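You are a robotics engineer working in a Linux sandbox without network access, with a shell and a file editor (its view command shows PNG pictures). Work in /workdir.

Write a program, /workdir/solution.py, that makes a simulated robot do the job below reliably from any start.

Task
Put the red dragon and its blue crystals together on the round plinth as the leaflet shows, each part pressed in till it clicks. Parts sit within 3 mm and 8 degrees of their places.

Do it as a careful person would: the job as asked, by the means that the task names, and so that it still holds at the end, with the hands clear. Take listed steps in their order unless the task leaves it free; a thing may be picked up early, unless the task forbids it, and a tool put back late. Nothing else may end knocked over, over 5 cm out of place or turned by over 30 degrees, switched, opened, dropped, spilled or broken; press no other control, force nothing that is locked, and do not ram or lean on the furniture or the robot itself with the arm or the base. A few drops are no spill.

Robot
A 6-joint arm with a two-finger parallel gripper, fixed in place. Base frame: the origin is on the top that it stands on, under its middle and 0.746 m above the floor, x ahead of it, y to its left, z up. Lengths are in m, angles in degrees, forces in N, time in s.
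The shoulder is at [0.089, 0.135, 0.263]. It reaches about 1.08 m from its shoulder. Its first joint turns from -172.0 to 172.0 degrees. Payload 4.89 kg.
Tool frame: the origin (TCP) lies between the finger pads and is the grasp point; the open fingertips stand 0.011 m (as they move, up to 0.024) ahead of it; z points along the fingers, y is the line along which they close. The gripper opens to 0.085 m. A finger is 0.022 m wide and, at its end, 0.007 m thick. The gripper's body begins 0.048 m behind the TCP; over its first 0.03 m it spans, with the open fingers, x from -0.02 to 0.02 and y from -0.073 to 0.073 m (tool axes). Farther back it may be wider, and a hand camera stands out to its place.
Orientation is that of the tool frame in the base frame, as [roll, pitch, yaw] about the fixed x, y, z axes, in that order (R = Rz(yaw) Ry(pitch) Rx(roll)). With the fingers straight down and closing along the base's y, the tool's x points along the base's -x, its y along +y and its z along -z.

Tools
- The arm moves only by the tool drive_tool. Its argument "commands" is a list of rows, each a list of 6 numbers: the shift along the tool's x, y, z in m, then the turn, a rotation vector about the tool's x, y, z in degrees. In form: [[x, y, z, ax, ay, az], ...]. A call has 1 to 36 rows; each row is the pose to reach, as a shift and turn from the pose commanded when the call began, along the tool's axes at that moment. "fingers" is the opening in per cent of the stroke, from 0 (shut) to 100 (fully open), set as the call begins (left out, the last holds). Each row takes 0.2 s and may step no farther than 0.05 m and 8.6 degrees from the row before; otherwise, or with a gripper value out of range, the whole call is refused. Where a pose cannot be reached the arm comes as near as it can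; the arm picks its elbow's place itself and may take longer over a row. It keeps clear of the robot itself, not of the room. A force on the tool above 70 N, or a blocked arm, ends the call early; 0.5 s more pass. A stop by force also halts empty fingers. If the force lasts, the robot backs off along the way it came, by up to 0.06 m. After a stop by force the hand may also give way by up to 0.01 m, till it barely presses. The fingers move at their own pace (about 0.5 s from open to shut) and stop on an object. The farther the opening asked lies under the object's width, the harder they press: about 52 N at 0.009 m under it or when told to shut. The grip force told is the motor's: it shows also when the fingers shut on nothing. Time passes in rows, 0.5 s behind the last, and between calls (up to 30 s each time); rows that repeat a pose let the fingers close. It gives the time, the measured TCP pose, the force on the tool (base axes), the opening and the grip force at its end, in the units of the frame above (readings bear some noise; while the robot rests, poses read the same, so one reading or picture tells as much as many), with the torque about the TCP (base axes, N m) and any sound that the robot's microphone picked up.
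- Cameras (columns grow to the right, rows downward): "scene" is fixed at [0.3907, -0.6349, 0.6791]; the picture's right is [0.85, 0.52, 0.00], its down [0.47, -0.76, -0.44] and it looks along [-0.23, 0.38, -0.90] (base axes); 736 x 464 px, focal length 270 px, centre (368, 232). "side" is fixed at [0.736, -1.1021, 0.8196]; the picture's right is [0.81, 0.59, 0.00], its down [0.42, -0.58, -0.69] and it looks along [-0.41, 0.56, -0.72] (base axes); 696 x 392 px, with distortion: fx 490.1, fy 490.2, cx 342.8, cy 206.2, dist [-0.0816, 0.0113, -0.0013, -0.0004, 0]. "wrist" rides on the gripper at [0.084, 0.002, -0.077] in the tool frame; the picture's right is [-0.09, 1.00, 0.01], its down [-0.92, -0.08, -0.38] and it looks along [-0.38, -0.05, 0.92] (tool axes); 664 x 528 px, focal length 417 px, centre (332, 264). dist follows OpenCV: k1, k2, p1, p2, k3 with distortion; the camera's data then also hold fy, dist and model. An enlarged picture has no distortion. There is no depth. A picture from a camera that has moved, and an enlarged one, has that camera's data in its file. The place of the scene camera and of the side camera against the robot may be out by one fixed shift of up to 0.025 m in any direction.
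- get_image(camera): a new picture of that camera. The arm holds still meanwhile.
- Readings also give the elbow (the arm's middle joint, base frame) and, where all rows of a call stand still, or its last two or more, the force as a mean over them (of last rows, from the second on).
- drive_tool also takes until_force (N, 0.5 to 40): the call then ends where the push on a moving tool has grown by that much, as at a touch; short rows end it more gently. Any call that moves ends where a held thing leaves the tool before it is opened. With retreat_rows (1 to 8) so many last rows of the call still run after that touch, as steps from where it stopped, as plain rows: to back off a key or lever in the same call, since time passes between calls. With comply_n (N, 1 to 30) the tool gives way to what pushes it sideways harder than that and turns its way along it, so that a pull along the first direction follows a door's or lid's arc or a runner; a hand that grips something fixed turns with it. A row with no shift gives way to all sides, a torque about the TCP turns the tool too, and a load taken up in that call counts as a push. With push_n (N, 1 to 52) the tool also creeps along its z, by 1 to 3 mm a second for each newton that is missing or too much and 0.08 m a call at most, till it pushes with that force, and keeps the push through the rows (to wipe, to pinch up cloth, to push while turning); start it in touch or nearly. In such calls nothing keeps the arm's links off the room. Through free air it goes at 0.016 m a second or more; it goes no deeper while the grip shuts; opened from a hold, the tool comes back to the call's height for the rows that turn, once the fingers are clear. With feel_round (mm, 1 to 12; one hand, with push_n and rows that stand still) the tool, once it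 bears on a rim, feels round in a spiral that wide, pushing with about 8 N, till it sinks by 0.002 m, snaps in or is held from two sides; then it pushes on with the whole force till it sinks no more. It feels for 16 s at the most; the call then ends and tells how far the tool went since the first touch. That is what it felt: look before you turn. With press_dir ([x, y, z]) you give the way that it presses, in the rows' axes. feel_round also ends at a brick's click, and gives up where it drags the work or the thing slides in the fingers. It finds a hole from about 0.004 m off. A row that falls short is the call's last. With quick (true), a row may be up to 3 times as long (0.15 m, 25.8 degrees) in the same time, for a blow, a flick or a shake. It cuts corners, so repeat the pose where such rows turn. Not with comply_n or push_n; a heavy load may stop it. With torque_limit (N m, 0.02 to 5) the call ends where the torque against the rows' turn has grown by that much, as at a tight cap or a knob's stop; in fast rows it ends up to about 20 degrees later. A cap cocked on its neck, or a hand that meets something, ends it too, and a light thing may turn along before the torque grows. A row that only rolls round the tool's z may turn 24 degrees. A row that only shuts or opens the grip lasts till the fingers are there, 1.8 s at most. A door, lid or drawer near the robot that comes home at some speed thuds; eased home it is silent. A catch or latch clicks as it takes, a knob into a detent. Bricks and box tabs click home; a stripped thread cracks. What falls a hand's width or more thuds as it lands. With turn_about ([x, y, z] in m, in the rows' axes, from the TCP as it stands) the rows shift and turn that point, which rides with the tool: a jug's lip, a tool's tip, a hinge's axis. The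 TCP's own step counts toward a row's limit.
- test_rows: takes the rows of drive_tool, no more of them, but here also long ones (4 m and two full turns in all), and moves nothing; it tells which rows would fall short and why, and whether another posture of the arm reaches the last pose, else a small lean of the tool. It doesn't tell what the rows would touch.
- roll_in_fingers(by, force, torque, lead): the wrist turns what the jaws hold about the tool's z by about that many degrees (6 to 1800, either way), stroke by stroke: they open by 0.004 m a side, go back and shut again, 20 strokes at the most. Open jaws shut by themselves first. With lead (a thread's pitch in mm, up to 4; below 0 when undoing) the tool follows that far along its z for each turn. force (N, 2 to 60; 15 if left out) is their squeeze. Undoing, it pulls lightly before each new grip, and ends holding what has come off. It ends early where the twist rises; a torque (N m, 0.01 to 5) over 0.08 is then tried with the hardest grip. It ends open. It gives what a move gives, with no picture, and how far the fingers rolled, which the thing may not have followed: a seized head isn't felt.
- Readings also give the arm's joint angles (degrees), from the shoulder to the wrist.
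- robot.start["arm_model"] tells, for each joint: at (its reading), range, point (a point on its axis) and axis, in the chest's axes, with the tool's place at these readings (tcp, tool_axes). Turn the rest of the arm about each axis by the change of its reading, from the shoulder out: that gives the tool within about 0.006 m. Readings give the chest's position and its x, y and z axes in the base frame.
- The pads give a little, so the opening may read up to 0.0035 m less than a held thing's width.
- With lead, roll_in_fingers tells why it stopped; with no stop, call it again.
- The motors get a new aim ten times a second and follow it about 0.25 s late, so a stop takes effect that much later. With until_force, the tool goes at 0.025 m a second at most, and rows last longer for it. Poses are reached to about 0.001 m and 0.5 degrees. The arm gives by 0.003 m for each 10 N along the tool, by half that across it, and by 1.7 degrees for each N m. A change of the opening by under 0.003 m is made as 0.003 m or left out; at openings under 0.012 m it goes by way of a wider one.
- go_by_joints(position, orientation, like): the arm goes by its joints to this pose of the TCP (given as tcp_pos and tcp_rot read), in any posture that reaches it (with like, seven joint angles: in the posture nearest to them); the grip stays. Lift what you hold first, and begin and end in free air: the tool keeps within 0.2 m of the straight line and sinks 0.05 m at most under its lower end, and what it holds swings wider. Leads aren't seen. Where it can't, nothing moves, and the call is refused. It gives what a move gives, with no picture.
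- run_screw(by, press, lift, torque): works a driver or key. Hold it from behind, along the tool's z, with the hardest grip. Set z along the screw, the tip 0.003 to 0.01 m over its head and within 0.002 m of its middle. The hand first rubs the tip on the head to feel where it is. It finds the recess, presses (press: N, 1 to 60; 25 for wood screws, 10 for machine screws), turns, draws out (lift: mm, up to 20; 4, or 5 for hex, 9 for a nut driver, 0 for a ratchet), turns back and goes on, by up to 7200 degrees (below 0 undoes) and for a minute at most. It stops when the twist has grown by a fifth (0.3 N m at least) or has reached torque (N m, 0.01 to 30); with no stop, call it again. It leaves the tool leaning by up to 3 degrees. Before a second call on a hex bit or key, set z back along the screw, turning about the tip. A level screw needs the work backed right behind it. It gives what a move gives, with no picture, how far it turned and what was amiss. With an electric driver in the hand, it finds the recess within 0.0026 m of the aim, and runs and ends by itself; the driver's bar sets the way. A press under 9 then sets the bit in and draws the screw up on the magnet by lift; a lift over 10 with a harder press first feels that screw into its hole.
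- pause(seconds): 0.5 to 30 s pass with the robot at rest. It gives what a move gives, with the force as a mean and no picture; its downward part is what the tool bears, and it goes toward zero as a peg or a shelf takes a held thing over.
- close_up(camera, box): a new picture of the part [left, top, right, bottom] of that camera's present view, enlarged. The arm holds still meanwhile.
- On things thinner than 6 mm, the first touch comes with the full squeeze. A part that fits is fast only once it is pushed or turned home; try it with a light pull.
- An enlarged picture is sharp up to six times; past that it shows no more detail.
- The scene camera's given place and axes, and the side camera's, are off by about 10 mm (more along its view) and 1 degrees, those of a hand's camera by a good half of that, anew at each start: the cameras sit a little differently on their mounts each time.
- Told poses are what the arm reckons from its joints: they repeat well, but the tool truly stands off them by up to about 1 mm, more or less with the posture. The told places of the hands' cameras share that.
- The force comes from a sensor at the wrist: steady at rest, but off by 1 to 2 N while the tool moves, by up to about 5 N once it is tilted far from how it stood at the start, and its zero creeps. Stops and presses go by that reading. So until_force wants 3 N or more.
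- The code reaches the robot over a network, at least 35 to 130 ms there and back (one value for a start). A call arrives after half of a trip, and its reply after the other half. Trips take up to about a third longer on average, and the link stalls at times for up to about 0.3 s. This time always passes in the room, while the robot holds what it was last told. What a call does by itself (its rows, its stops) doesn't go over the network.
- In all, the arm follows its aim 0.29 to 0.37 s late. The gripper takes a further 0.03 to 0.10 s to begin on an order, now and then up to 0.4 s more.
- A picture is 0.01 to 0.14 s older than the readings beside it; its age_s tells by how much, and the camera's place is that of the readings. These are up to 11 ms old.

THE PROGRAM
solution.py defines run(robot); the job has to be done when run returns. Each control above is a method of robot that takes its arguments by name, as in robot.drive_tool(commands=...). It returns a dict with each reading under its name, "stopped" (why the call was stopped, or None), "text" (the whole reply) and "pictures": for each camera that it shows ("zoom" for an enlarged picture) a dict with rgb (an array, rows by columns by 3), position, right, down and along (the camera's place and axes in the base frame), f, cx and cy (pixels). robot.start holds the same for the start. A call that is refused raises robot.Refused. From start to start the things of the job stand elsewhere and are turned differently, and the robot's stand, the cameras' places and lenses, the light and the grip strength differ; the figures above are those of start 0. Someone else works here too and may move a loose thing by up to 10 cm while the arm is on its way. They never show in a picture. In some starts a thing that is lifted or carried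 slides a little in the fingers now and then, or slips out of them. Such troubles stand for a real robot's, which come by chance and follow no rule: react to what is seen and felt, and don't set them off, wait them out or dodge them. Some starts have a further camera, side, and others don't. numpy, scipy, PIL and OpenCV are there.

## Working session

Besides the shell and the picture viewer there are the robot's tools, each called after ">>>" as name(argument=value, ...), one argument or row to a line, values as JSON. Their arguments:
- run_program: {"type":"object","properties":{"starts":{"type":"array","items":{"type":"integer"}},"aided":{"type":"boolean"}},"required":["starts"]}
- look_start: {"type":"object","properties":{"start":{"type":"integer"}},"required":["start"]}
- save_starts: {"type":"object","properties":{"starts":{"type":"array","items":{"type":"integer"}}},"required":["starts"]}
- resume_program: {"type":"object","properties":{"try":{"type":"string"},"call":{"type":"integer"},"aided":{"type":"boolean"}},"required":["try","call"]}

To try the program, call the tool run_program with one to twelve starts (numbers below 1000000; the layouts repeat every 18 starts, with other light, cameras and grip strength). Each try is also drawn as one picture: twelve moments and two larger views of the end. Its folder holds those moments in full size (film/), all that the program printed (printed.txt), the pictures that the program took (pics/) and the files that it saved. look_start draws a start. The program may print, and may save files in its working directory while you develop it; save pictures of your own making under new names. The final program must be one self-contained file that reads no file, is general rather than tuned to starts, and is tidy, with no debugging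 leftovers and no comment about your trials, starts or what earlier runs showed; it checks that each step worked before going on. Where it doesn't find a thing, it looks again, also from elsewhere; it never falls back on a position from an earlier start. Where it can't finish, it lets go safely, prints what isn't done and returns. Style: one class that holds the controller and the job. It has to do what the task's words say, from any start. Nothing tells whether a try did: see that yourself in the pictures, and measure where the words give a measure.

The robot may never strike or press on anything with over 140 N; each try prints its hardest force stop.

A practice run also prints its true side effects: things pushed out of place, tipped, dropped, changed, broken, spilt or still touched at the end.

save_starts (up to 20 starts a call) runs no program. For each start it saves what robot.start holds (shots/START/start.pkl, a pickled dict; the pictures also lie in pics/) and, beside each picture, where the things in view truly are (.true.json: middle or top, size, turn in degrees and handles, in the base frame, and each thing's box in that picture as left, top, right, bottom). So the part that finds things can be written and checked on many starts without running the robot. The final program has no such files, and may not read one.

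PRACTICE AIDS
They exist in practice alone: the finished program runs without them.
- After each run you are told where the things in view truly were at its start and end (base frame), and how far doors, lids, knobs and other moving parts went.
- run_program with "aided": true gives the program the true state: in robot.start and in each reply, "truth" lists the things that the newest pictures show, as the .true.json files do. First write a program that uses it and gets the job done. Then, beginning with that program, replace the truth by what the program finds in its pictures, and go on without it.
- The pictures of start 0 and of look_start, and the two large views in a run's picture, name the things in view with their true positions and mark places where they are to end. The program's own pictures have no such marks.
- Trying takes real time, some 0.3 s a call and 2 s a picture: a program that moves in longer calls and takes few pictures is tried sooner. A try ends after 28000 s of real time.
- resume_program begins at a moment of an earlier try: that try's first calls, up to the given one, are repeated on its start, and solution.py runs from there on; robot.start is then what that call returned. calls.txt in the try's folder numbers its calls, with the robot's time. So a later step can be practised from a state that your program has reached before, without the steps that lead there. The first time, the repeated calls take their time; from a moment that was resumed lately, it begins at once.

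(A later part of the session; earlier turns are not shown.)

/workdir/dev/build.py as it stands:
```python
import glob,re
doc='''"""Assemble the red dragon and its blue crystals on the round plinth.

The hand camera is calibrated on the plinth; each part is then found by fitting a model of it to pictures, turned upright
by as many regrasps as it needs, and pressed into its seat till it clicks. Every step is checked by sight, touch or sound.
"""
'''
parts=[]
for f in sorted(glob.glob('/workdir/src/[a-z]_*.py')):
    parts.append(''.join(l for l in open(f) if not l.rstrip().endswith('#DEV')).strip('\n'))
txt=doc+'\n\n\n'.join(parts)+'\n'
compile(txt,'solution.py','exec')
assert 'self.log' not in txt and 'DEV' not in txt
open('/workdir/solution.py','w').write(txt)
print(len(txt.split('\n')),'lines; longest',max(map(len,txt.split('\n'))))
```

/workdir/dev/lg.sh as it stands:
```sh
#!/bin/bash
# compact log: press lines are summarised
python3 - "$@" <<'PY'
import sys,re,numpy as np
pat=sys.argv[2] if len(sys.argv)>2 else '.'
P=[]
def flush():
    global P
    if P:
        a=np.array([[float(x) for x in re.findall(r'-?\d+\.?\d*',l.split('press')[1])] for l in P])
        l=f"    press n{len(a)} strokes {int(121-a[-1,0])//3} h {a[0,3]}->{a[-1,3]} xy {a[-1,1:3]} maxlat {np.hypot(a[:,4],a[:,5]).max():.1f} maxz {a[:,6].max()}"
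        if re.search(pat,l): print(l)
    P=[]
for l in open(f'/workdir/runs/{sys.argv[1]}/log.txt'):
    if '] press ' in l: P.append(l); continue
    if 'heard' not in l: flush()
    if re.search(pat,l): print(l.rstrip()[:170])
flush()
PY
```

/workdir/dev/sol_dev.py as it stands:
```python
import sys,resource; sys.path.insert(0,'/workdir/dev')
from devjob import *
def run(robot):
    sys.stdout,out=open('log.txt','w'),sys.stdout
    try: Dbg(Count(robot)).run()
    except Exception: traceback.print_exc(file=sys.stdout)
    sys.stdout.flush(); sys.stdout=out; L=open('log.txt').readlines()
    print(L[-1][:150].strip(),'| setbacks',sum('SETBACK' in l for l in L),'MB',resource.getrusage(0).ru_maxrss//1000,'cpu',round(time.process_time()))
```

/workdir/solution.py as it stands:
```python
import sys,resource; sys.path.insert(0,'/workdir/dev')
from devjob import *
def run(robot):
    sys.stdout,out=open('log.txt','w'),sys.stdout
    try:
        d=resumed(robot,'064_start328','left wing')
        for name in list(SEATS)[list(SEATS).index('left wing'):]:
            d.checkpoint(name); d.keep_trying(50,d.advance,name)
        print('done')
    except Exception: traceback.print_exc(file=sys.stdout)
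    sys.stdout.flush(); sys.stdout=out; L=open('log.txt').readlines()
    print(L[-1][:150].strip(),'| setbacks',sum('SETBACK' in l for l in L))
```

```bash
cd /workdir; dev/lg.sh 065_start328 | grep -v "plan left wing.*\['neck', 'head'\]" | cut -c1-180 | head -90; cp dev/sol_dev.py solution.py
```

```text
[637s p87] === checkpoint left wing call 0
[654s p91] try left wing 0.82 [ 0.094 -0.333 0.005] 156 0.05 0.03
[663s p93] locate left wing 0.79 [0. 0.148] up [-0.16 0.99 0.01]
[663s p93] plan left wing inf False () False
[663s p93] plan left wing inf False ['neck'] False
[663s p93] plan left wing inf False ['head'] False
[663s p93] drag option [0.04 0.03 0. ] []
[697s p93] drag [0.04 0.03 0. ] touch 1.43 [ 1.8 -1. 1.2] tilt 32.0
[702s p93] dragged [40.051 29.336 1.134] [ 0.2 -2.7 6.8]
[706s p93] TRUE dragon wing [ 0.076 -0.311 -0.001] -> [ 0.115 -0.281 -0.001] 122.0 90
[713s p96] locate left wing 0.79 [0.001 1.209] up [-0.16 0.99 0.01]
[713s p96] plan left wing inf False () False
[713s p96] plan left wing inf False ['neck'] False
[713s p96] plan left wing inf False ['head'] False
[713s p96] drag option [0.02 0. 0. ] []
[743s p96] drag [0.02 0. 0. ] touch 1.11 [ 1.7 -0.5 1.1] tilt 32.0
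[747s p96] dragged [19.575 -0.587 1.011] [-2.2 0.1 8.2]
[752s p96] TRUE dragon wing [-0.006 -0.544 0.125] -> [ 0.135 -0.281 -0.001] 123.0 90
[760s p99] locate left wing 0.77 [0.001 0.592] up [-0.17 0.99 -0. ]
[760s p99] plan left wing inf False () False
[760s p99] plan left wing inf False ['neck'] False
[760s p99] plan left wing inf False ['head'] False
[760s p99] drag option [0.05 0.01 0. ] ['neck']
[760s p99] plan neck 11.45 ['table'] () True
[792s p99] grasp 4 z [-1. 0. 0.] tilt 6.0
[792s p100] pregrasp 0.95 [ 0.1 -0.2 -0.9]
[796s p100] gripped 52.0 52.32 [-0.1 0. 0.2]
[800s p101] in hand 0.85 [-1.6 0.8 0.3] [ 0.7 -1.1 -0.3] gap 52.5
[814s p101] carried to table 2.31 up [ 0.99 -0.08 -0.09] tilt 6.0
[815s p102] in hand 0.87 [-1. -0.4 -0. ] [-0.4 0.7 0.3] gap 52.5
    press n5 strokes 0 h 0.2->0.4 xy [-0.5  0.1] maxlat 2.7 maxz -0.0
[828s p102] TRUE dragon neck [ 0.185 -0.319 0.006] -> [-0.03 -0.708 0.006] -137.0 95
[832s p104] locate neck 0.89 [0.001 0.558] up [ 0.99 -0.07 -0.09]
[836s p105] plinth check 0.74 doubted []
[844s p107] locate left wing 0.76 [0.001 0.446] up [-0.16 0.99 0.01]
[844s p107] plan left wing inf False () False
[844s p107] plan left wing inf False ['head'] False
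[844s p107] plan left wing inf False ['neck'] False
[844s p107] plan left wing inf False ['head', 'neck'] False
[844s p107] drag option [0.04 0. 0. ] []
[876s p107] drag [0.04 0. 0. ] touch 1.37 [ 1.3 -0.4 1.6] tilt 32.0
[881s p107] dragged [39.297 -0.358 1.27 ] [-0.5 -1.1 4.1]
[885s p107] TRUE dragon wing [ 0.135 -0.281 -0.001] -> [ 0.175 -0.282 -0.001] 122.0 90
[892s p110] locate left wing 0.8 [0.001 0.704] up [-0.16 0.99 0.01]
[892s p110] plan left wing 34.08 ['table', 'left rack', 'plinth'] () False
[897s p110] grasp 2 z [ 0. -0.97 -0.26] tilt 17.0
[897s p111] pregrasp 0.83 [-0. -0.7 -0.3]
[901s p111] gripped 15.2 14.76 [ 1. -0.4 -0.6]
[905s p112] in hand 0.89 [ 1. 0.1 -0.1] [-0.3 -0.8 -0.2] gap 15.2
[915s p112] carried to table 19.27 up [-0.15 0.91 0.39] tilt 11.0
[916s p113] in hand 0.86 [-0.1 -0.1 -0.2] [ 0.4 -0.1 -0.1] gap 15.2
    press n5 strokes 0 h 0.0->-0.2 xy [-0.5  0.3] maxlat 2.8 maxz 0.7
[930s p113] TRUE dragon wing [-0.006 -0.544 0.125] -> [ 0.079 -0.811 0.016] 175.0 67
[936s p116] locate left wing 0.75 [0. 1.372] up [-0.17 0.9 0.4 ]
[936s p116] plan left wing 14.99 ['left rack', 'plinth'] () False
[943s p116] grasp 8 z [ 0.73 -0.47 -0.5 ] tilt 42.0
[943s p117] pregrasp 0.84 [-0.7 -0.4 0.3]
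[947s p117] gripped 13.2 12.0 [ 3. -3.9 4.5]
[952s p118] in hand 0.82 [ 0.6 3. -0.3] [-0.2 1. -5. ] gap 12.0
[962s p118] carried to left rack 9.65 up [0. 0. 1.] tilt 61.0
[964s p119] in hand 0.88 [-0.4 0.5 -0.2] [-0.3 1.2 -1. ] gap 11.5
[964s p119] aim 0.82 [-0.5 -0.1 0.1] -0.16
    press n14 strokes 0 h 8.9->0.9 xy [-0.1 -0.1] maxlat 2.0 maxz 12.0
[981s p120] in hand 0.92 [-0.2 0.2 -0.3] [-0.3 0.9 -0.7] gap 11.5
[981s p120] in hole [-0.2 0.1 0.7] [-0.2 1. -0.8]
[987s p120] TRUE dragon wing [ 0.079 -0.811 0.016] -> [ 0.095 -0.401 0.062] 178.0 1
[987s p121] plinth check 0.75 doubted []
[995s p123] locate left wing 0.76 [0. 1.347] up [-0.03 -0.01 1. ]
[995s p123] plan left wing 2.31 ['plinth'] () False
[1002s p123] grasp 0 z [-0. 0. -1.] tilt 2.0
[1002s p124] pregrasp 0.8 [ 0.4 -0.2 -0. ]
[1006s p124] gripped 12.7 12.0 [0.1 2.2 0.7]
[1009s p125] in hand 0.89 [-0.2 0.2 -0.4] [-1. -0.3 -0.1] gap 12.7
[1021s p125] carried to plinth 1.17 up [0. 0. 1.] tilt 1.0
[1022s p126] in hand 0.82 [-1.3 0.5 -0.1] [0.8 2.5 0. ] gap 12.7
[1022s p126] aim 0.67 [ 0.7 -0.3 -0.1] 0.09
[1038s p126] heard: snap [0.9, 1.0, 19.4]
    press n14 strokes 0 h 7.1->-1.1 xy [-0.3 -0. ] maxlat 3.3 maxz 19.2
[1051s p126] TRUE dragon wing [-0.006 -0.544 0.125] -> [ 0.112 -0.575 0.125] -13.0 0
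[1056s p128] locate left wing 0.7 [0.001 0.768] up [-0.01 -0.01 1. ]
[1056s p128] plinth after 0.66 [ 0.9 -0.7 0. ]
[1056s p128] SEATED left wing 5 [-0.2 -0.2 -0. ] [-0.5 0.7 0.5]
[1056s p128] === checkpoint neck call 232
[1059s p129] plinth check 0.82 doubted []
[1066s p131] locate neck 0.93 [0. 0.593] up [ 0.99 -0.08 -0.09]
[1066s p131] plan neck 17.26 ['left rack', 'plinth'] () False
[1077s p131] grasp 1 z [-0.87 0. -0.5 ] tilt 36.0
[1077s p132] pregrasp 0.92 [-0.2 0.7 -0.2]
[1082s p132] gripped 18.5 17.99 [-0.6 0.8 6.4]
[1085s p133] in hand 0.81 [-0.8 -5.3 -2. ] [-10. 0.5 0.9] gap 18.5
```

```bash
cd /workdir; rm -rf runs/065*/views runs/065*/pics runs/064_start336/views runs/064_start354/views; python3 dev/build.py; wc -l solution.py; python3 -m pyflakes solution.py 2>/dev/null | head; grep -n "DEV\|self.log\|next_move" solution.py | head; awk 'length>125' solution.py | wc -l; rm -rf dev/src_v11; cp -r src dev/src_v11; cp solution.py dev/built_066.py; python3 -c "import solution"
```

```text
2038 lines; longest 127
2037 solution.py
2
```

>>> run_program(
  starts=[355,356,357,358,359,360,361,362,363,364,365,366],
)

```text
start 355: the program ran to its end; ended at 2007 s after 1379 calls; force stops 0; side effects: none; picture: runs/066_start355/film.png
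truly, at the start (base frame, m): dragon plinth middle [0.237, -0.605, 0.012], turned 166.0 degrees; crystal cluster middle [0.045, -0.373, 0.008], turned 121.0 degrees; dragon body middle [0.035, -0.814, 0.024], turned -161.0 degrees; dragon tail middle [0.162, -0.91, 0.019], turned 53.0 degrees; dragon wing middle [0.115, -0.844, 0.068], turned 91.0 degrees; dragon wing middle [0.107, -0.356, 0.068], turned 91.0 degrees; dragon neck middle [0.052, -0.633, 0.008], turned -123.0 degrees; dragon head middle [0.266, -0.446, 0.007], turned -151.0 degrees; leaflet middle [-0.137, -0.736, 0.133], turned 90.0 degrees
truly, at the end (base frame, m): dragon plinth middle [0.237, -0.605, 0.012], turned 166.0 degrees; crystal cluster middle [0.213, -0.544, 0.044], turned -104.0 degrees; dragon body middle [0.235, -0.614, 0.056], turned 166.0 degrees; dragon tail middle [0.202, -0.673, 0.113], turned 163.0 degrees; dragon wing middle [0.299, -0.632, 0.138], turned 163.0 degrees; dragon wing middle [0.169, -0.599, 0.138], turned 168.0 degrees; dragon neck middle [0.244, -0.579, 0.113], turned 166.0 degrees; dragon head middle [0.248, -0.56, 0.157], turned 166.0 degrees
The dragon and its crystals are in their places.

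start 356: the program ran to its end; ended at 1801 s after 1275 calls; force stops 0; side effects: none; picture: runs/066_start356/film.png
truly, at the start (base frame, m): dragon plinth middle [0.207, -0.551, 0.01], turned 103.0 degrees; crystal cluster middle [0.216, -0.229, 0.006], turned 83.0 degrees; dragon body middle [0.243, -0.883, 0.021], turned -17.0 degrees; dragon tail middle [0.407, -0.798, 0.017], turned -143.0 degrees; dragon wing middle [0.153, -0.808, 0.062], turned 94.0 degrees; dragon wing middle [0.116, -0.329, 0.062], turned 94.0 degrees; dragon neck middle [0.076, -0.541, 0.006], turned -95.0 degrees; dragon head middle [0.356, -0.609, 0.006], turned 123.0 degrees
truly, at the end (base frame, m): dragon plinth middle [0.207, -0.551, 0.01], turned 103.0 degrees; crystal cluster middle [0.246, -0.506, 0.039], turned 13.0 degrees; dragon body middle [0.199, -0.553, 0.051], turned 103.0 degrees; dragon tail middle [0.136, -0.55, 0.103], turned 99.0 degrees; dragon wing middle [0.211, -0.614, 0.126], turned 100.0 degrees; dragon wing middle [0.185, -0.493, 0.126], turned 104.0 degrees; dragon neck middle [0.231, -0.546, 0.103], turned 103.0 degrees; dragon head middle [0.248, -0.542, 0.144], turned 102.0 degrees
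The dragon and its crystals are in their places.

start 357: the program ran to its end; ended at 1449 s after 959 calls; force stops 0; side effects: none; picture: runs/066_start357/film.png
truly, at the start (base frame, m): dragon plinth middle [0.22, -0.514, 0.007], turned -90.0 degrees; crystal cluster middle [-0.022, -0.395, 0.003], turned 86.0 degrees; dragon body middle [0.02, -0.767, 0.019], turned -11.0 degrees; dragon tail middle [0.366, -0.757, 0.015], turned -57.0 degrees; dragon wing middle [0.107, -0.811, 0.062], turned 94.0 degrees; dragon wing middle [0.076, -0.326, 0.062], turned 94.0 degrees; dragon neck middle [0.073, -0.507, 0.003], turned -116.0 degrees; dragon head middle [0.238, -0.26, 0.003], turned -139.0 degrees
truly, at the end (base frame, m): dragon plinth middle [0.22, -0.511, 0.007], turned -90.0 degrees; crystal cluster middle [0.169, -0.549, 0.038], turned 180.0 degrees; dragon body middle [0.229, -0.511, 0.051], turned -90.0 degrees; dragon tail middle [0.293, -0.528, 0.106], turned -92.0 degrees; dragon wing middle [0.23, -0.446, 0.13], turned -92.0 degrees; dragon wing middle [0.229, -0.577, 0.13], turned -89.0 degrees; dragon neck middle [0.194, -0.511, 0.106], turned -90.0 degrees; dragon head middle [0.175, -0.512, 0.149], turned -89.0 degrees
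The dragon and its crystals are in their places.

start 358: the program ran to its end; ended at 1082 s after 763 calls; force stops 0; side effects: none; picture: runs/066_start358/film.png
truly, at the start (base frame, m): dragon plinth middle [0.149, -0.526, 0.004], turned -124.0 degrees; crystal cluster middle [0.315, -0.499, 0.001], turned 166.0 degrees; dragon body middle [0.044, -0.772, 0.016], turned 180.0 degrees; dragon tail middle [0.24, -0.67, 0.012], turned -69.0 degrees; dragon wing middle [0.152, -0.781, 0.059], turned 95.0 degrees; dragon wing middle [0.113, -0.299, 0.059], turned 95.0 degrees; dragon neck middle [0.283, -0.398, 0.001], turned 18.0 degrees; dragon head middle [0.372, -0.528, 0.0], turned 169.0 degrees; leaflet middle [-0.142, -0.49, 0.131], turned 94.0 degrees
truly, at the end (base frame, m): dragon plinth middle [0.149, -0.526, 0.004], turned -124.0 degrees; crystal cluster middle [0.086, -0.529, 0.035], turned -34.0 degrees; dragon body middle [0.156, -0.531, 0.047], turned -124.0 degrees; dragon tail middle [0.199, -0.58, 0.102], turned -126.0 degrees; dragon wing middle [0.192, -0.478, 0.126], turned -125.0 degrees; dragon wing middle [0.121, -0.585, 0.126], turned -122.0 degrees; dragon neck middle [0.127, -0.512, 0.102], turned -124.0 degrees; dragon head middle [0.112, -0.502, 0.144], turned -124.0 degrees; leaflet middle [-0.142, -0.49, 0.131], turned 94.0 degrees
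The dragon and its crystals are in their places.

start 359: the program ran to its end; ended at 1530 s after 1088 calls; force stops 0; side effects: none; picture: runs/066_start359/film.png
truly, at the start (base frame, m): dragon plinth middle [0.234, -0.648, 0.009], turned -31.0 degrees; crystal cluster middle [-0.003, -0.433, 0.005], turned -150.0 degrees; dragon body middle [0.166, -0.859, 0.02], turned 140.0 degrees; dragon tail middle [0.326, -0.887, 0.016], turned 131.0 degrees; dragon wing middle [0.075, -0.823, 0.062], turned 86.0 degrees; dragon wing middle [0.11, -0.343, 0.062], turned 86.0 degrees; dragon neck middle [0.039, -0.561, 0.005], turned -130.0 degrees; dragon head middle [0.244, -0.501, 0.005], turned -104.0 degrees; leaflet middle [-0.169, -0.446, 0.123], turned 87.0 degrees
truly, at the end (base frame, m): dragon plinth middle [0.234, -0.648, 0.009], turned -31.0 degrees; crystal cluster middle [0.239, -0.709, 0.039], turned -121.0 degrees; dragon body middle [0.238, -0.641, 0.051], turned -31.0 degrees; dragon tail middle [0.284, -0.597, 0.104], turned -34.0 degrees; dragon wing middle [0.184, -0.608, 0.127], turned -32.0 degrees; dragon wing middle [0.291, -0.675, 0.127], turned -33.0 degrees; dragon neck middle [0.221, -0.669, 0.104], turned -32.0 degrees; dragon head middle [0.211, -0.684, 0.145], turned -31.0 degrees
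The dragon and its crystals are in their places.

start 360: the program ran to its end; ended at 862 s after 592 calls; force stops 0; side effects: none; picture: runs/066_start360/film.png
truly, at the start (base frame, m): dragon plinth middle [0.149, -0.537, 0.008], turned 158.0 degrees; crystal cluster middle [0.377, -0.507, 0.005], turned 117.0 degrees; dragon body middle [0.361, -0.82, 0.02], turned 142.0 degrees; dragon tail middle [0.431, -0.669, 0.016], turned 95.0 degrees; dragon wing middle [0.171, -0.807, 0.064], turned 90.0 degrees; dragon wing middle [0.171, -0.321, 0.064], turned 90.0 degrees; dragon neck middle [0.313, -0.276, 0.004], turned -128.0 degrees; dragon head middle [0.459, -0.502, 0.004], turned 18.0 degrees
truly, at the end (base frame, m): dragon plinth middle [0.149, -0.536, 0.008], turned 157.0 degrees; crystal cluster middle [0.134, -0.475, 0.04], turned -22.0 degrees; dragon body middle [0.145, -0.545, 0.052], turned 157.0 degrees; dragon tail middle [0.105, -0.597, 0.108], turned 155.0 degrees; dragon wing middle [0.206, -0.571, 0.132], turned 156.0 degrees; dragon wing middle [0.084, -0.52, 0.132], turned 159.0 degrees; dragon neck middle [0.159, -0.513, 0.108], turned 157.0 degrees; dragon head middle [0.166, -0.495, 0.151], turned 157.0 degrees; leaflet middle [-0.076, -0.509, 0.122], turned 89.0 degrees
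The dragon and its crystals are in their places.

start 361: the program ran to its end; ended at 1075 s after 746 calls; force stops 0; side effects: none; picture: runs/066_start361/film.png
truly, at the start (base frame, m): dragon plinth middle [0.529, -0.373, 0.013], turned 104.0 degrees; crystal cluster middle [0.411, -0.247, 0.01], turned -155.0 degrees; dragon body middle [0.728, -0.514, 0.024], turned 51.0 degrees; dragon tail middle [0.633, -0.599, 0.012], turned 13.0 degrees; dragon wing middle [0.509, -0.579, 0.063], turned 129.0 degrees; dragon wing middle [0.212, -0.208, 0.063], turned 129.0 degrees; dragon neck middle [0.257, -0.37, 0.009], turned 52.0 degrees; dragon head middle [0.319, -0.413, 0.009], turned 69.0 degrees
truly, at the end (base frame, m): dragon plinth middle [0.525, -0.285, 0.013], turned 103.0 degrees; crystal cluster middle [0.562, -0.241, 0.041], turned 13.0 degrees; dragon body middle [0.517, -0.286, 0.053], turned 103.0 degrees; dragon tail middle [0.457, -0.284, 0.103], turned 100.0 degrees; dragon wing middle [0.528, -0.345, 0.125], turned 100.0 degrees; dragon wing middle [0.503, -0.228, 0.125], turned 104.0 degrees; dragon neck middle [0.548, -0.279, 0.103], turned 102.0 degrees; dragon head middle [0.564, -0.276, 0.142], turned 102.0 degrees
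The dragon and its crystals are in their places.

start 362: the program ran to its end; ended at 1154 s after 777 calls; force stops 0; side effects: none; picture: runs/066_start362/film.png
truly, at the start (base frame, m): dragon plinth middle [0.483, -0.227, 0.012], turned 123.0 degrees; crystal cluster middle [0.224, -0.217, 0.008], turned 63.0 degrees; dragon body middle [0.825, -0.343, 0.023], turned 138.0 degrees; dragon tail middle [0.683, -0.334, 0.019], turned -10.0 degrees; dragon wing middle [0.702, -0.458, 0.064], turned 140.0 degrees; dragon wing middle [0.336, -0.15, 0.064], turned 140.0 degrees; dragon neck middle [0.613, -0.041, 0.008], turned -131.0 degrees; dragon head middle [0.695, -0.135, 0.008], turned -140.0 degrees
truly, at the end (base frame, m): dragon plinth middle [0.483, -0.227, 0.012], turned 124.0 degrees; crystal cluster middle [0.503, -0.172, 0.041], turned -56.0 degrees; dragon body middle [0.476, -0.232, 0.053], turned 124.0 degrees; dragon tail middle [0.418, -0.252, 0.104], turned 121.0 degrees; dragon wing middle [0.509, -0.283, 0.127], turned 121.0 degrees; dragon wing middle [0.442, -0.181, 0.127], turned 125.0 degrees; dragon neck middle [0.503, -0.214, 0.104], turned 123.0 degrees; dragon head middle [0.518, -0.204, 0.144], turned 123.0 degrees; leaflet middle [0.383, -0.506, 0.128], turned 136.0 degrees
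The dragon and its crystals are in their places.

start 363: the program ran to its end; ended at 1206 s after 864 calls; force stops 0; side effects: none; picture: runs/066_start363/film.png
truly, at the start (base frame, m): dragon plinth middle [0.553, 0.218, 0.006], turned 179.0 degrees; crystal cluster middle [0.299, 0.109, 0.002], turned 96.0 degrees; dragon body middle [0.975, 0.329, 0.017], turned -89.0 degrees; dragon tail middle [0.864, 0.075, 0.005], turned 41.0 degrees; dragon wing middle [0.801, 0.149, 0.057], turned 176.0 degrees; dragon wing middle [0.326, 0.179, 0.057], turned 176.0 degrees; dragon neck middle [0.522, 0.393, 0.002], turned 72.0 degrees; dragon head middle [0.329, 0.268, 0.002], turned -116.0 degrees; leaflet middle [0.612, -0.118, 0.13], turned 173.0 degrees
truly, at the end (base frame, m): dragon plinth middle [0.552, 0.218, 0.006], turned 179.0 degrees; crystal cluster middle [0.519, 0.266, 0.035], turned -2.0 degrees; dragon body middle [0.552, 0.21, 0.046], turned 178.0 degrees; dragon tail middle [0.534, 0.151, 0.097], turned 176.0 degrees; dragon wing middle [0.612, 0.206, 0.119], turned 176.0 degrees; dragon wing middle [0.491, 0.211, 0.119], turned 180.0 degrees; dragon neck middle [0.552, 0.242, 0.097], turned 178.0 degrees; dragon head middle [0.553, 0.259, 0.136], turned 178.0 degrees
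The dragon and its crystals are in their places.

start 364: the program ran to its end; ended at 1740 s after 1196 calls; force stops 0; side effects: none; picture: runs/066_start364/film.png
truly, at the start (base frame, m): dragon plinth middle [0.051, -0.566, 0.01], turned -15.0 degrees; crystal cluster middle [0.001, -0.25, 0.007], turned 114.0 degrees; dragon body middle [0.28, -0.731, 0.021], turned -9.0 degrees; dragon tail middle [0.277, -0.516, 0.017], turned -99.0 degrees; dragon wing middle [0.045, -0.827, 0.062], turned 88.0 degrees; dragon wing middle [0.06, -0.349, 0.062], turned 88.0 degrees; dragon neck middle [0.185, -0.319, 0.006], turned 11.0 degrees; dragon head middle [0.228, -0.196, 0.006], turned 161.0 degrees; leaflet middle [-0.209, -0.563, 0.135], turned 90.0 degrees
truly, at the end (base frame, m): dragon plinth middle [0.05, -0.568, 0.01], turned -15.0 degrees; crystal cluster middle [0.071, -0.623, 0.039], turned -106.0 degrees; dragon body middle [0.052, -0.56, 0.051], turned -15.0 degrees; dragon tail middle [0.083, -0.507, 0.102], turned -18.0 degrees; dragon wing middle [-0.007, -0.545, 0.125], turned -15.0 degrees; dragon wing middle [0.111, -0.576, 0.125], turned -14.0 degrees; dragon neck middle [0.043, -0.591, 0.102], turned -15.0 degrees; dragon head middle [0.039, -0.608, 0.142], turned -15.0 degrees; leaflet middle [-0.209, -0.563, 0.135], turned 90.0 degrees
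The dragon and its crystals are in their places.

start 365: the program ran to its end; ended at 1004 s after 707 calls; force stops 0; side effects: none; picture: runs/066_start365/film.png
truly, at the start (base frame, m): dragon plinth middle [0.197, -0.56, 0.009], turned 63.0 degrees; crystal cluster middle [0.285, -0.328, 0.006], turned -108.0 degrees; dragon body middle [0.259, -0.839, 0.02], turned 70.0 degrees; dragon tail middle [0.383, -0.713, 0.016], turned 8.0 degrees; dragon wing middle [0.167, -0.795, 0.06], turned 89.0 degrees; dragon wing middle [0.179, -0.319, 0.06], turned 89.0 degrees; dragon neck middle [0.432, -0.497, 0.006], turned -114.0 degrees; dragon head middle [0.438, -0.308, 0.005], turned 42.0 degrees
truly, at the end (base frame, m): dragon plinth middle [0.197, -0.56, 0.009], turned 63.0 degrees; crystal cluster middle [0.254, -0.55, 0.038], turned -26.0 degrees; dragon body middle [0.19, -0.556, 0.049], turned 63.0 degrees; dragon tail middle [0.145, -0.516, 0.099], turned 61.0 degrees; dragon wing middle [0.162, -0.609, 0.122], turned 61.0 degrees; dragon wing middle [0.216, -0.502, 0.122], turned 65.0 degrees; dragon neck middle [0.218, -0.57, 0.099], turned 64.0 degrees; dragon head middle [0.233, -0.578, 0.138], turned 63.0 degrees
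The dragon and its crystals are in their places.

start 366: the simulator could not run this start; take another
```

```bash
cd /workdir; ls runs | grep 066; ls runs/066_start366 2>/dev/null; tail -3 runs/066_start366/calls.txt 2>/dev/null; for d in runs/066_*; do echo $d $(grep -c pause $d/calls.txt) $(ls $d/pics 2>/dev/null | wc -l); done; head -5 runs/066_start355/calls.txt; du -sh runs; df -h /workdir | tail -1
```

```text
066_start355
066_start356
066_start357
066_start358
066_start359
066_start360
066_start361
066_start362
066_start363
066_start364
066_start365
runs/066_start355 0 380
runs/066_start356 2 372
runs/066_start357 5 370
runs/066_start358 1 290
runs/066_start359 3 376
runs/066_start360 0 218
runs/066_start361 0 286
runs/066_start362 0 274
runs/066_start363 0 292
runs/066_start364 2 398
runs/066_start365 0 248
1 1.6 s drive_tool
2 6.4 s drive_tool
3 9.2 s drive_tool
4 10.1 s drive_tool
5 12.3 s drive_tool
3.7G	runs
/dev/vda        252G  5.7G   76G   8% /
```

View /workdir/runs/066_start361/film.png

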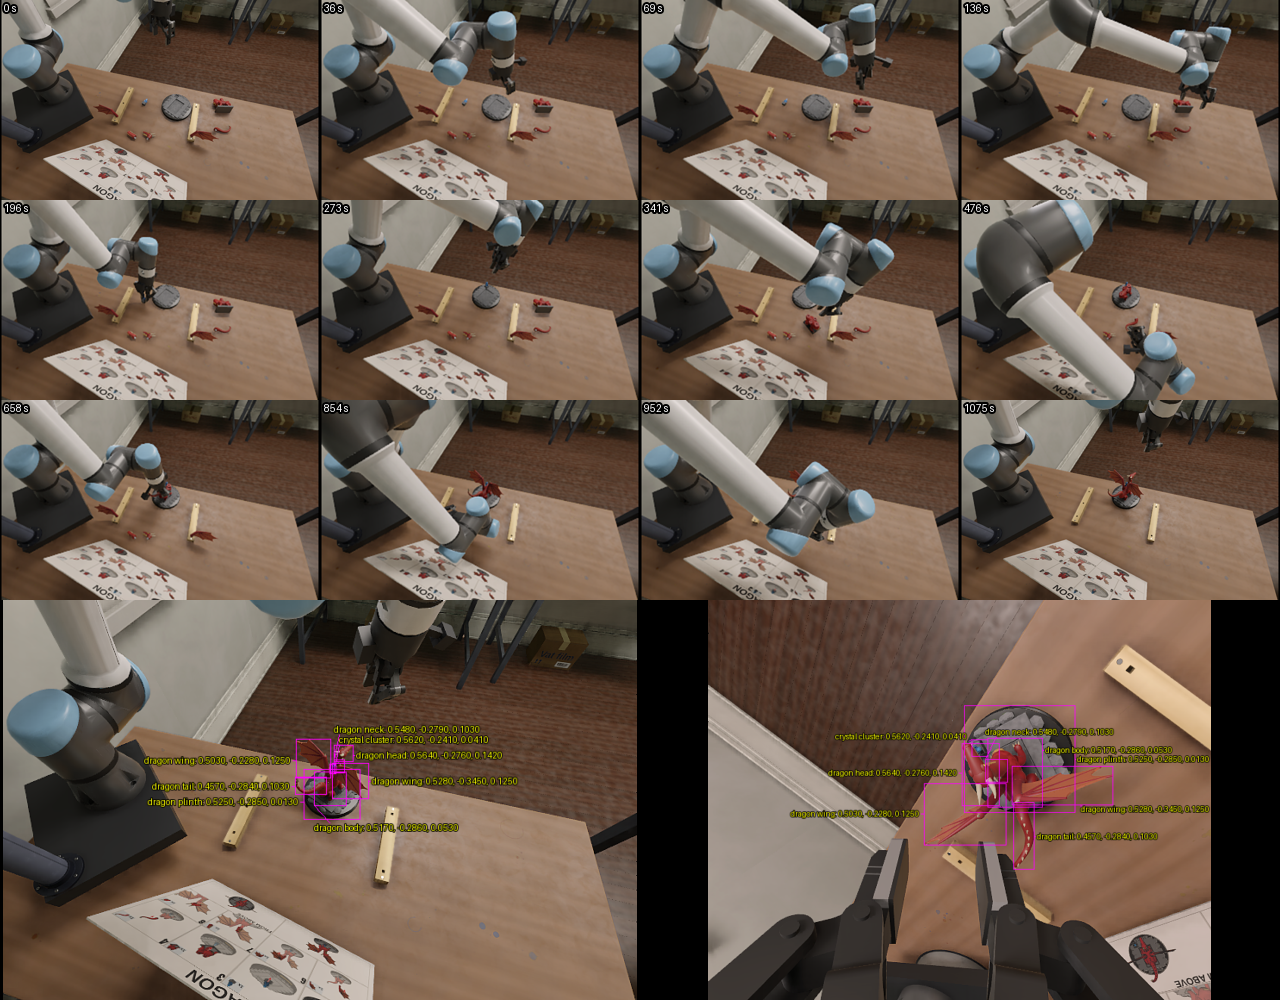

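View /workdir/runs/066_start355/film.png

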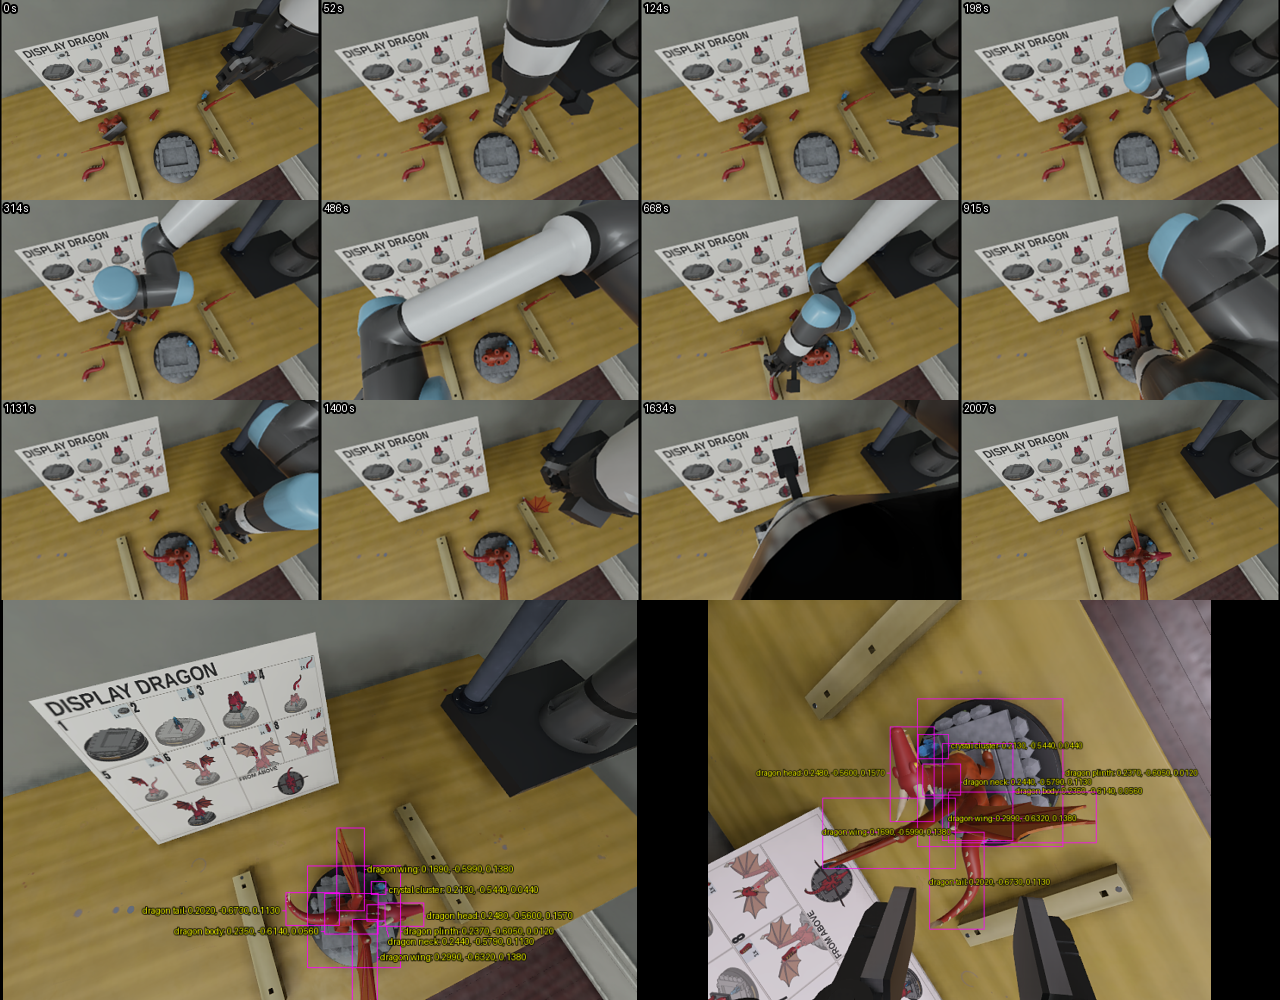

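```bash
cd /workdir; grep -n '"crystal"' -A4 src/b_shapes.py | head -20; cat runs/066_start355/printed.txt; cat > dev/endcheck.py <<'EOF'
import re,sys,numpy as np
rows=[]
for l in open(sys.argv[1]):
    s,rest=l.split(':',1); v=np.array(rest.split(),float).reshape(8,4); p=v[0]; a=np.radians(p[3]); R=np.array([[np.cos(a),np.sin(a),0],[-np.sin(a),np.cos(a),0],[0,0,1]])
    rows.append((s,(v[1:,:3]-p[:3])@R.T*1000,(v[1:,3]-p[3]+45)%90-45))
ref=np.median([r[1]/np.linalg.norm(r[1]) for r in rows],0)
for s,P,y in rows:
    k=(P*ref).sum()/(ref*ref).sum(); print(s,'off mm',np.linalg.norm(P-k*ref,axis=1).round(1),'yaw',y)
EOF
cat > /tmp/e66.txt <<'EOF'
355: .237 -.605 .012 166 .213 -.544 .044 -104 .235 -.614 .056 166 .202 -.673 .113 163 .299 -.632 .138 163 .169 -.599 .138 168 .244 -.579 .113 166 .248 -.56 .157 166
356: .207 -.551 .01 103 .246 -.506 .039 13 .199 -.553 .051 103 .136 -.55 .103 99 .211 -.614 .126 100 .185 -.493 .126 104 .231 -.546 .103 103 .248 -.542 .144 102
357: .22 -.511 .007 -90 .169 -.549 .038 180 .229 -.511 .051 -90 .293 -.528 .106 -92 .23 -.446 .13 -92 .229 -.577 .13 -89 .194 -.511 .106 -90 .175 -.512 .149 -89
358: .149 -.526 .004 -124 .086 -.529 .035 -34 .156 -.531 .047 -124 .199 -.58 .102 -126 .192 -.478 .126 -125 .121 -.585 .126 -122 .127 -.512 .102 -124 .112 -.502 .144 -124
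359: .234 -.648 .009 -31 .239 -.709 .039 -121 .238 -.641 .051 -31 .284 -.597 .104 -34 .184 -.608 .127 -32 .291 -.675 .127 -33 .221 -.669 .104 -32 .211 -.684 .145 -31
360: .149 -.536 .008 157 .134 -.475 .04 -22 .145 -.545 .052 157 .105 -.597 .108 155 .206 -.571 .132 156 .084 -.52 .132 159 .159 -.513 .108 157 .166 -.495 .151 157
361: .525 -.285 .013 103 .562 -.241 .041 13 .517 -.286 .053 103 .457 -.284 .103 100 .528 -.345 .125 100 .503 -.228 .125 104 .548 -.279 .103 102 .564 -.276 .142 102
362: .483 -.227 .012 124 .503 -.172 .041 -56 .476 -.232 .053 124 .418 -.252 .104 121 .509 -.283 .127 121 .442 -.181 .127 125 .503 -.214 .104 123 .518 -.204 .144 123
363: .552 .218 .006 179 .519 .266 .035 -2 .552 .21 .046 178 .534 .151 .097 176 .612 .206 .119 176 .491 .211 .119 180 .552 .242 .097 178 .553 .259 .136 178
364: .05 -.568 .01 -15 .071 -.623 .039 -106 .052 -.56 .051 -15 .083 -.507 .102 -18 -.007 -.545 .125 -15 .111 -.576 .125 -14 .043 -.591 .102 -15 .039 -.608 .142 -15
365: .197 -.56 .009 63 .254 -.55 .038 -26 .19 -.556 .049 63 .145 -.516 .099 61 .162 -.609 .122 61 .216 -.502 .122 65 .218 -.57 .099 64 .233 -.578 .138 63
EOF
python3 dev/endcheck.py /tmp/e66.txt
```

```text
35:    "crystal": [
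36-        ("block", GREY, ONE, [[0, 0, 0, 8.9, 8.9], [0, 0, 1.6, 10.5, 10.5], [0, 0, 16.3, 10.5, 10.5],
37-                              [0, 0, 17.9, 8.9, 8.9]]),
38-        ("cone", BLUE, ONE, [[0, 0, 17, 5.6], [0, 0, 44.2, 5.6], [0, 0, 50.3, 0.1]]),
39-        ("cone", BLUE, BOTH, [[5.1, 0, 17, 3.5], [7.4, 0, 29.7, 3.5], [8, 0, 35.5, 0.1]]),
--
131:SEATS = {"crystal": (37.7, -51.3, 20.7), "body": (0, 8.4, 20.7), "tail": (0, 43.9, 81.6),
132-         "right wing": (-14.65, 6.3, 92.1), "left wing": (14.65, 6.3, 92.1), "neck": (0, -23, 96.3),
133-         "head": (0, -31.4, 142.5)}
The dragon and its crystals are in their places.
355 off mm [1.1 0.9 0.3 1.  1.4 0.5 0.8] yaw [ 0.  0. -3. -3.  2.  0.  0.]
356 off mm [0.5 0.3 0.9 1.  0.4 0.4 0.6] yaw [ 0.  0. -4. -3.  1.  0. -1.]
357 off mm [0.8 0.3 0.2 0.5 0.4 0.2 1.1] yaw [ 0.  0. -2. -2.  1.  0.  1.]
358 off mm [0.9 0.5 0.4 1.4 1.  1.  0.8] yaw [ 0.  0. -2. -1.  2.  0.  0.]
359 off mm [0.7 0.4 0.4 1.3 2.4 0.3 1.2] yaw [ 0.  0. -3. -1. -2. -1.  0.]
360 off mm [1.3 1.  0.7 0.2 1.6 1.1 0.7] yaw [ 1.  0. -2. -1.  2.  0.  0.]
361 off mm [1.  1.  0.7 1.5 0.9 0.9 0.5] yaw [ 0.  0. -3. -3.  1. -1. -1.]
362 off mm [0.4 0.4 0.4 0.5 0.3 0.5 0.6] yaw [ 0.  0. -3. -3.  1. -1. -1.]
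363 off mm [0.7 0.3 1.2 1.8 0.6 0.6 0.5] yaw [-1. -1. -3. -3.  1. -1. -1.]
364 off mm [0.2 0.2 0.4 1.9 0.5 0.7 0.3] yaw [-1.  0. -3.  0.  1.  0.  0.]
365 off mm [1.  0.5 0.4 0.6 1.4 1.  0.7] yaw [ 1.  0. -2. -2.  2.  1.  0.]
```

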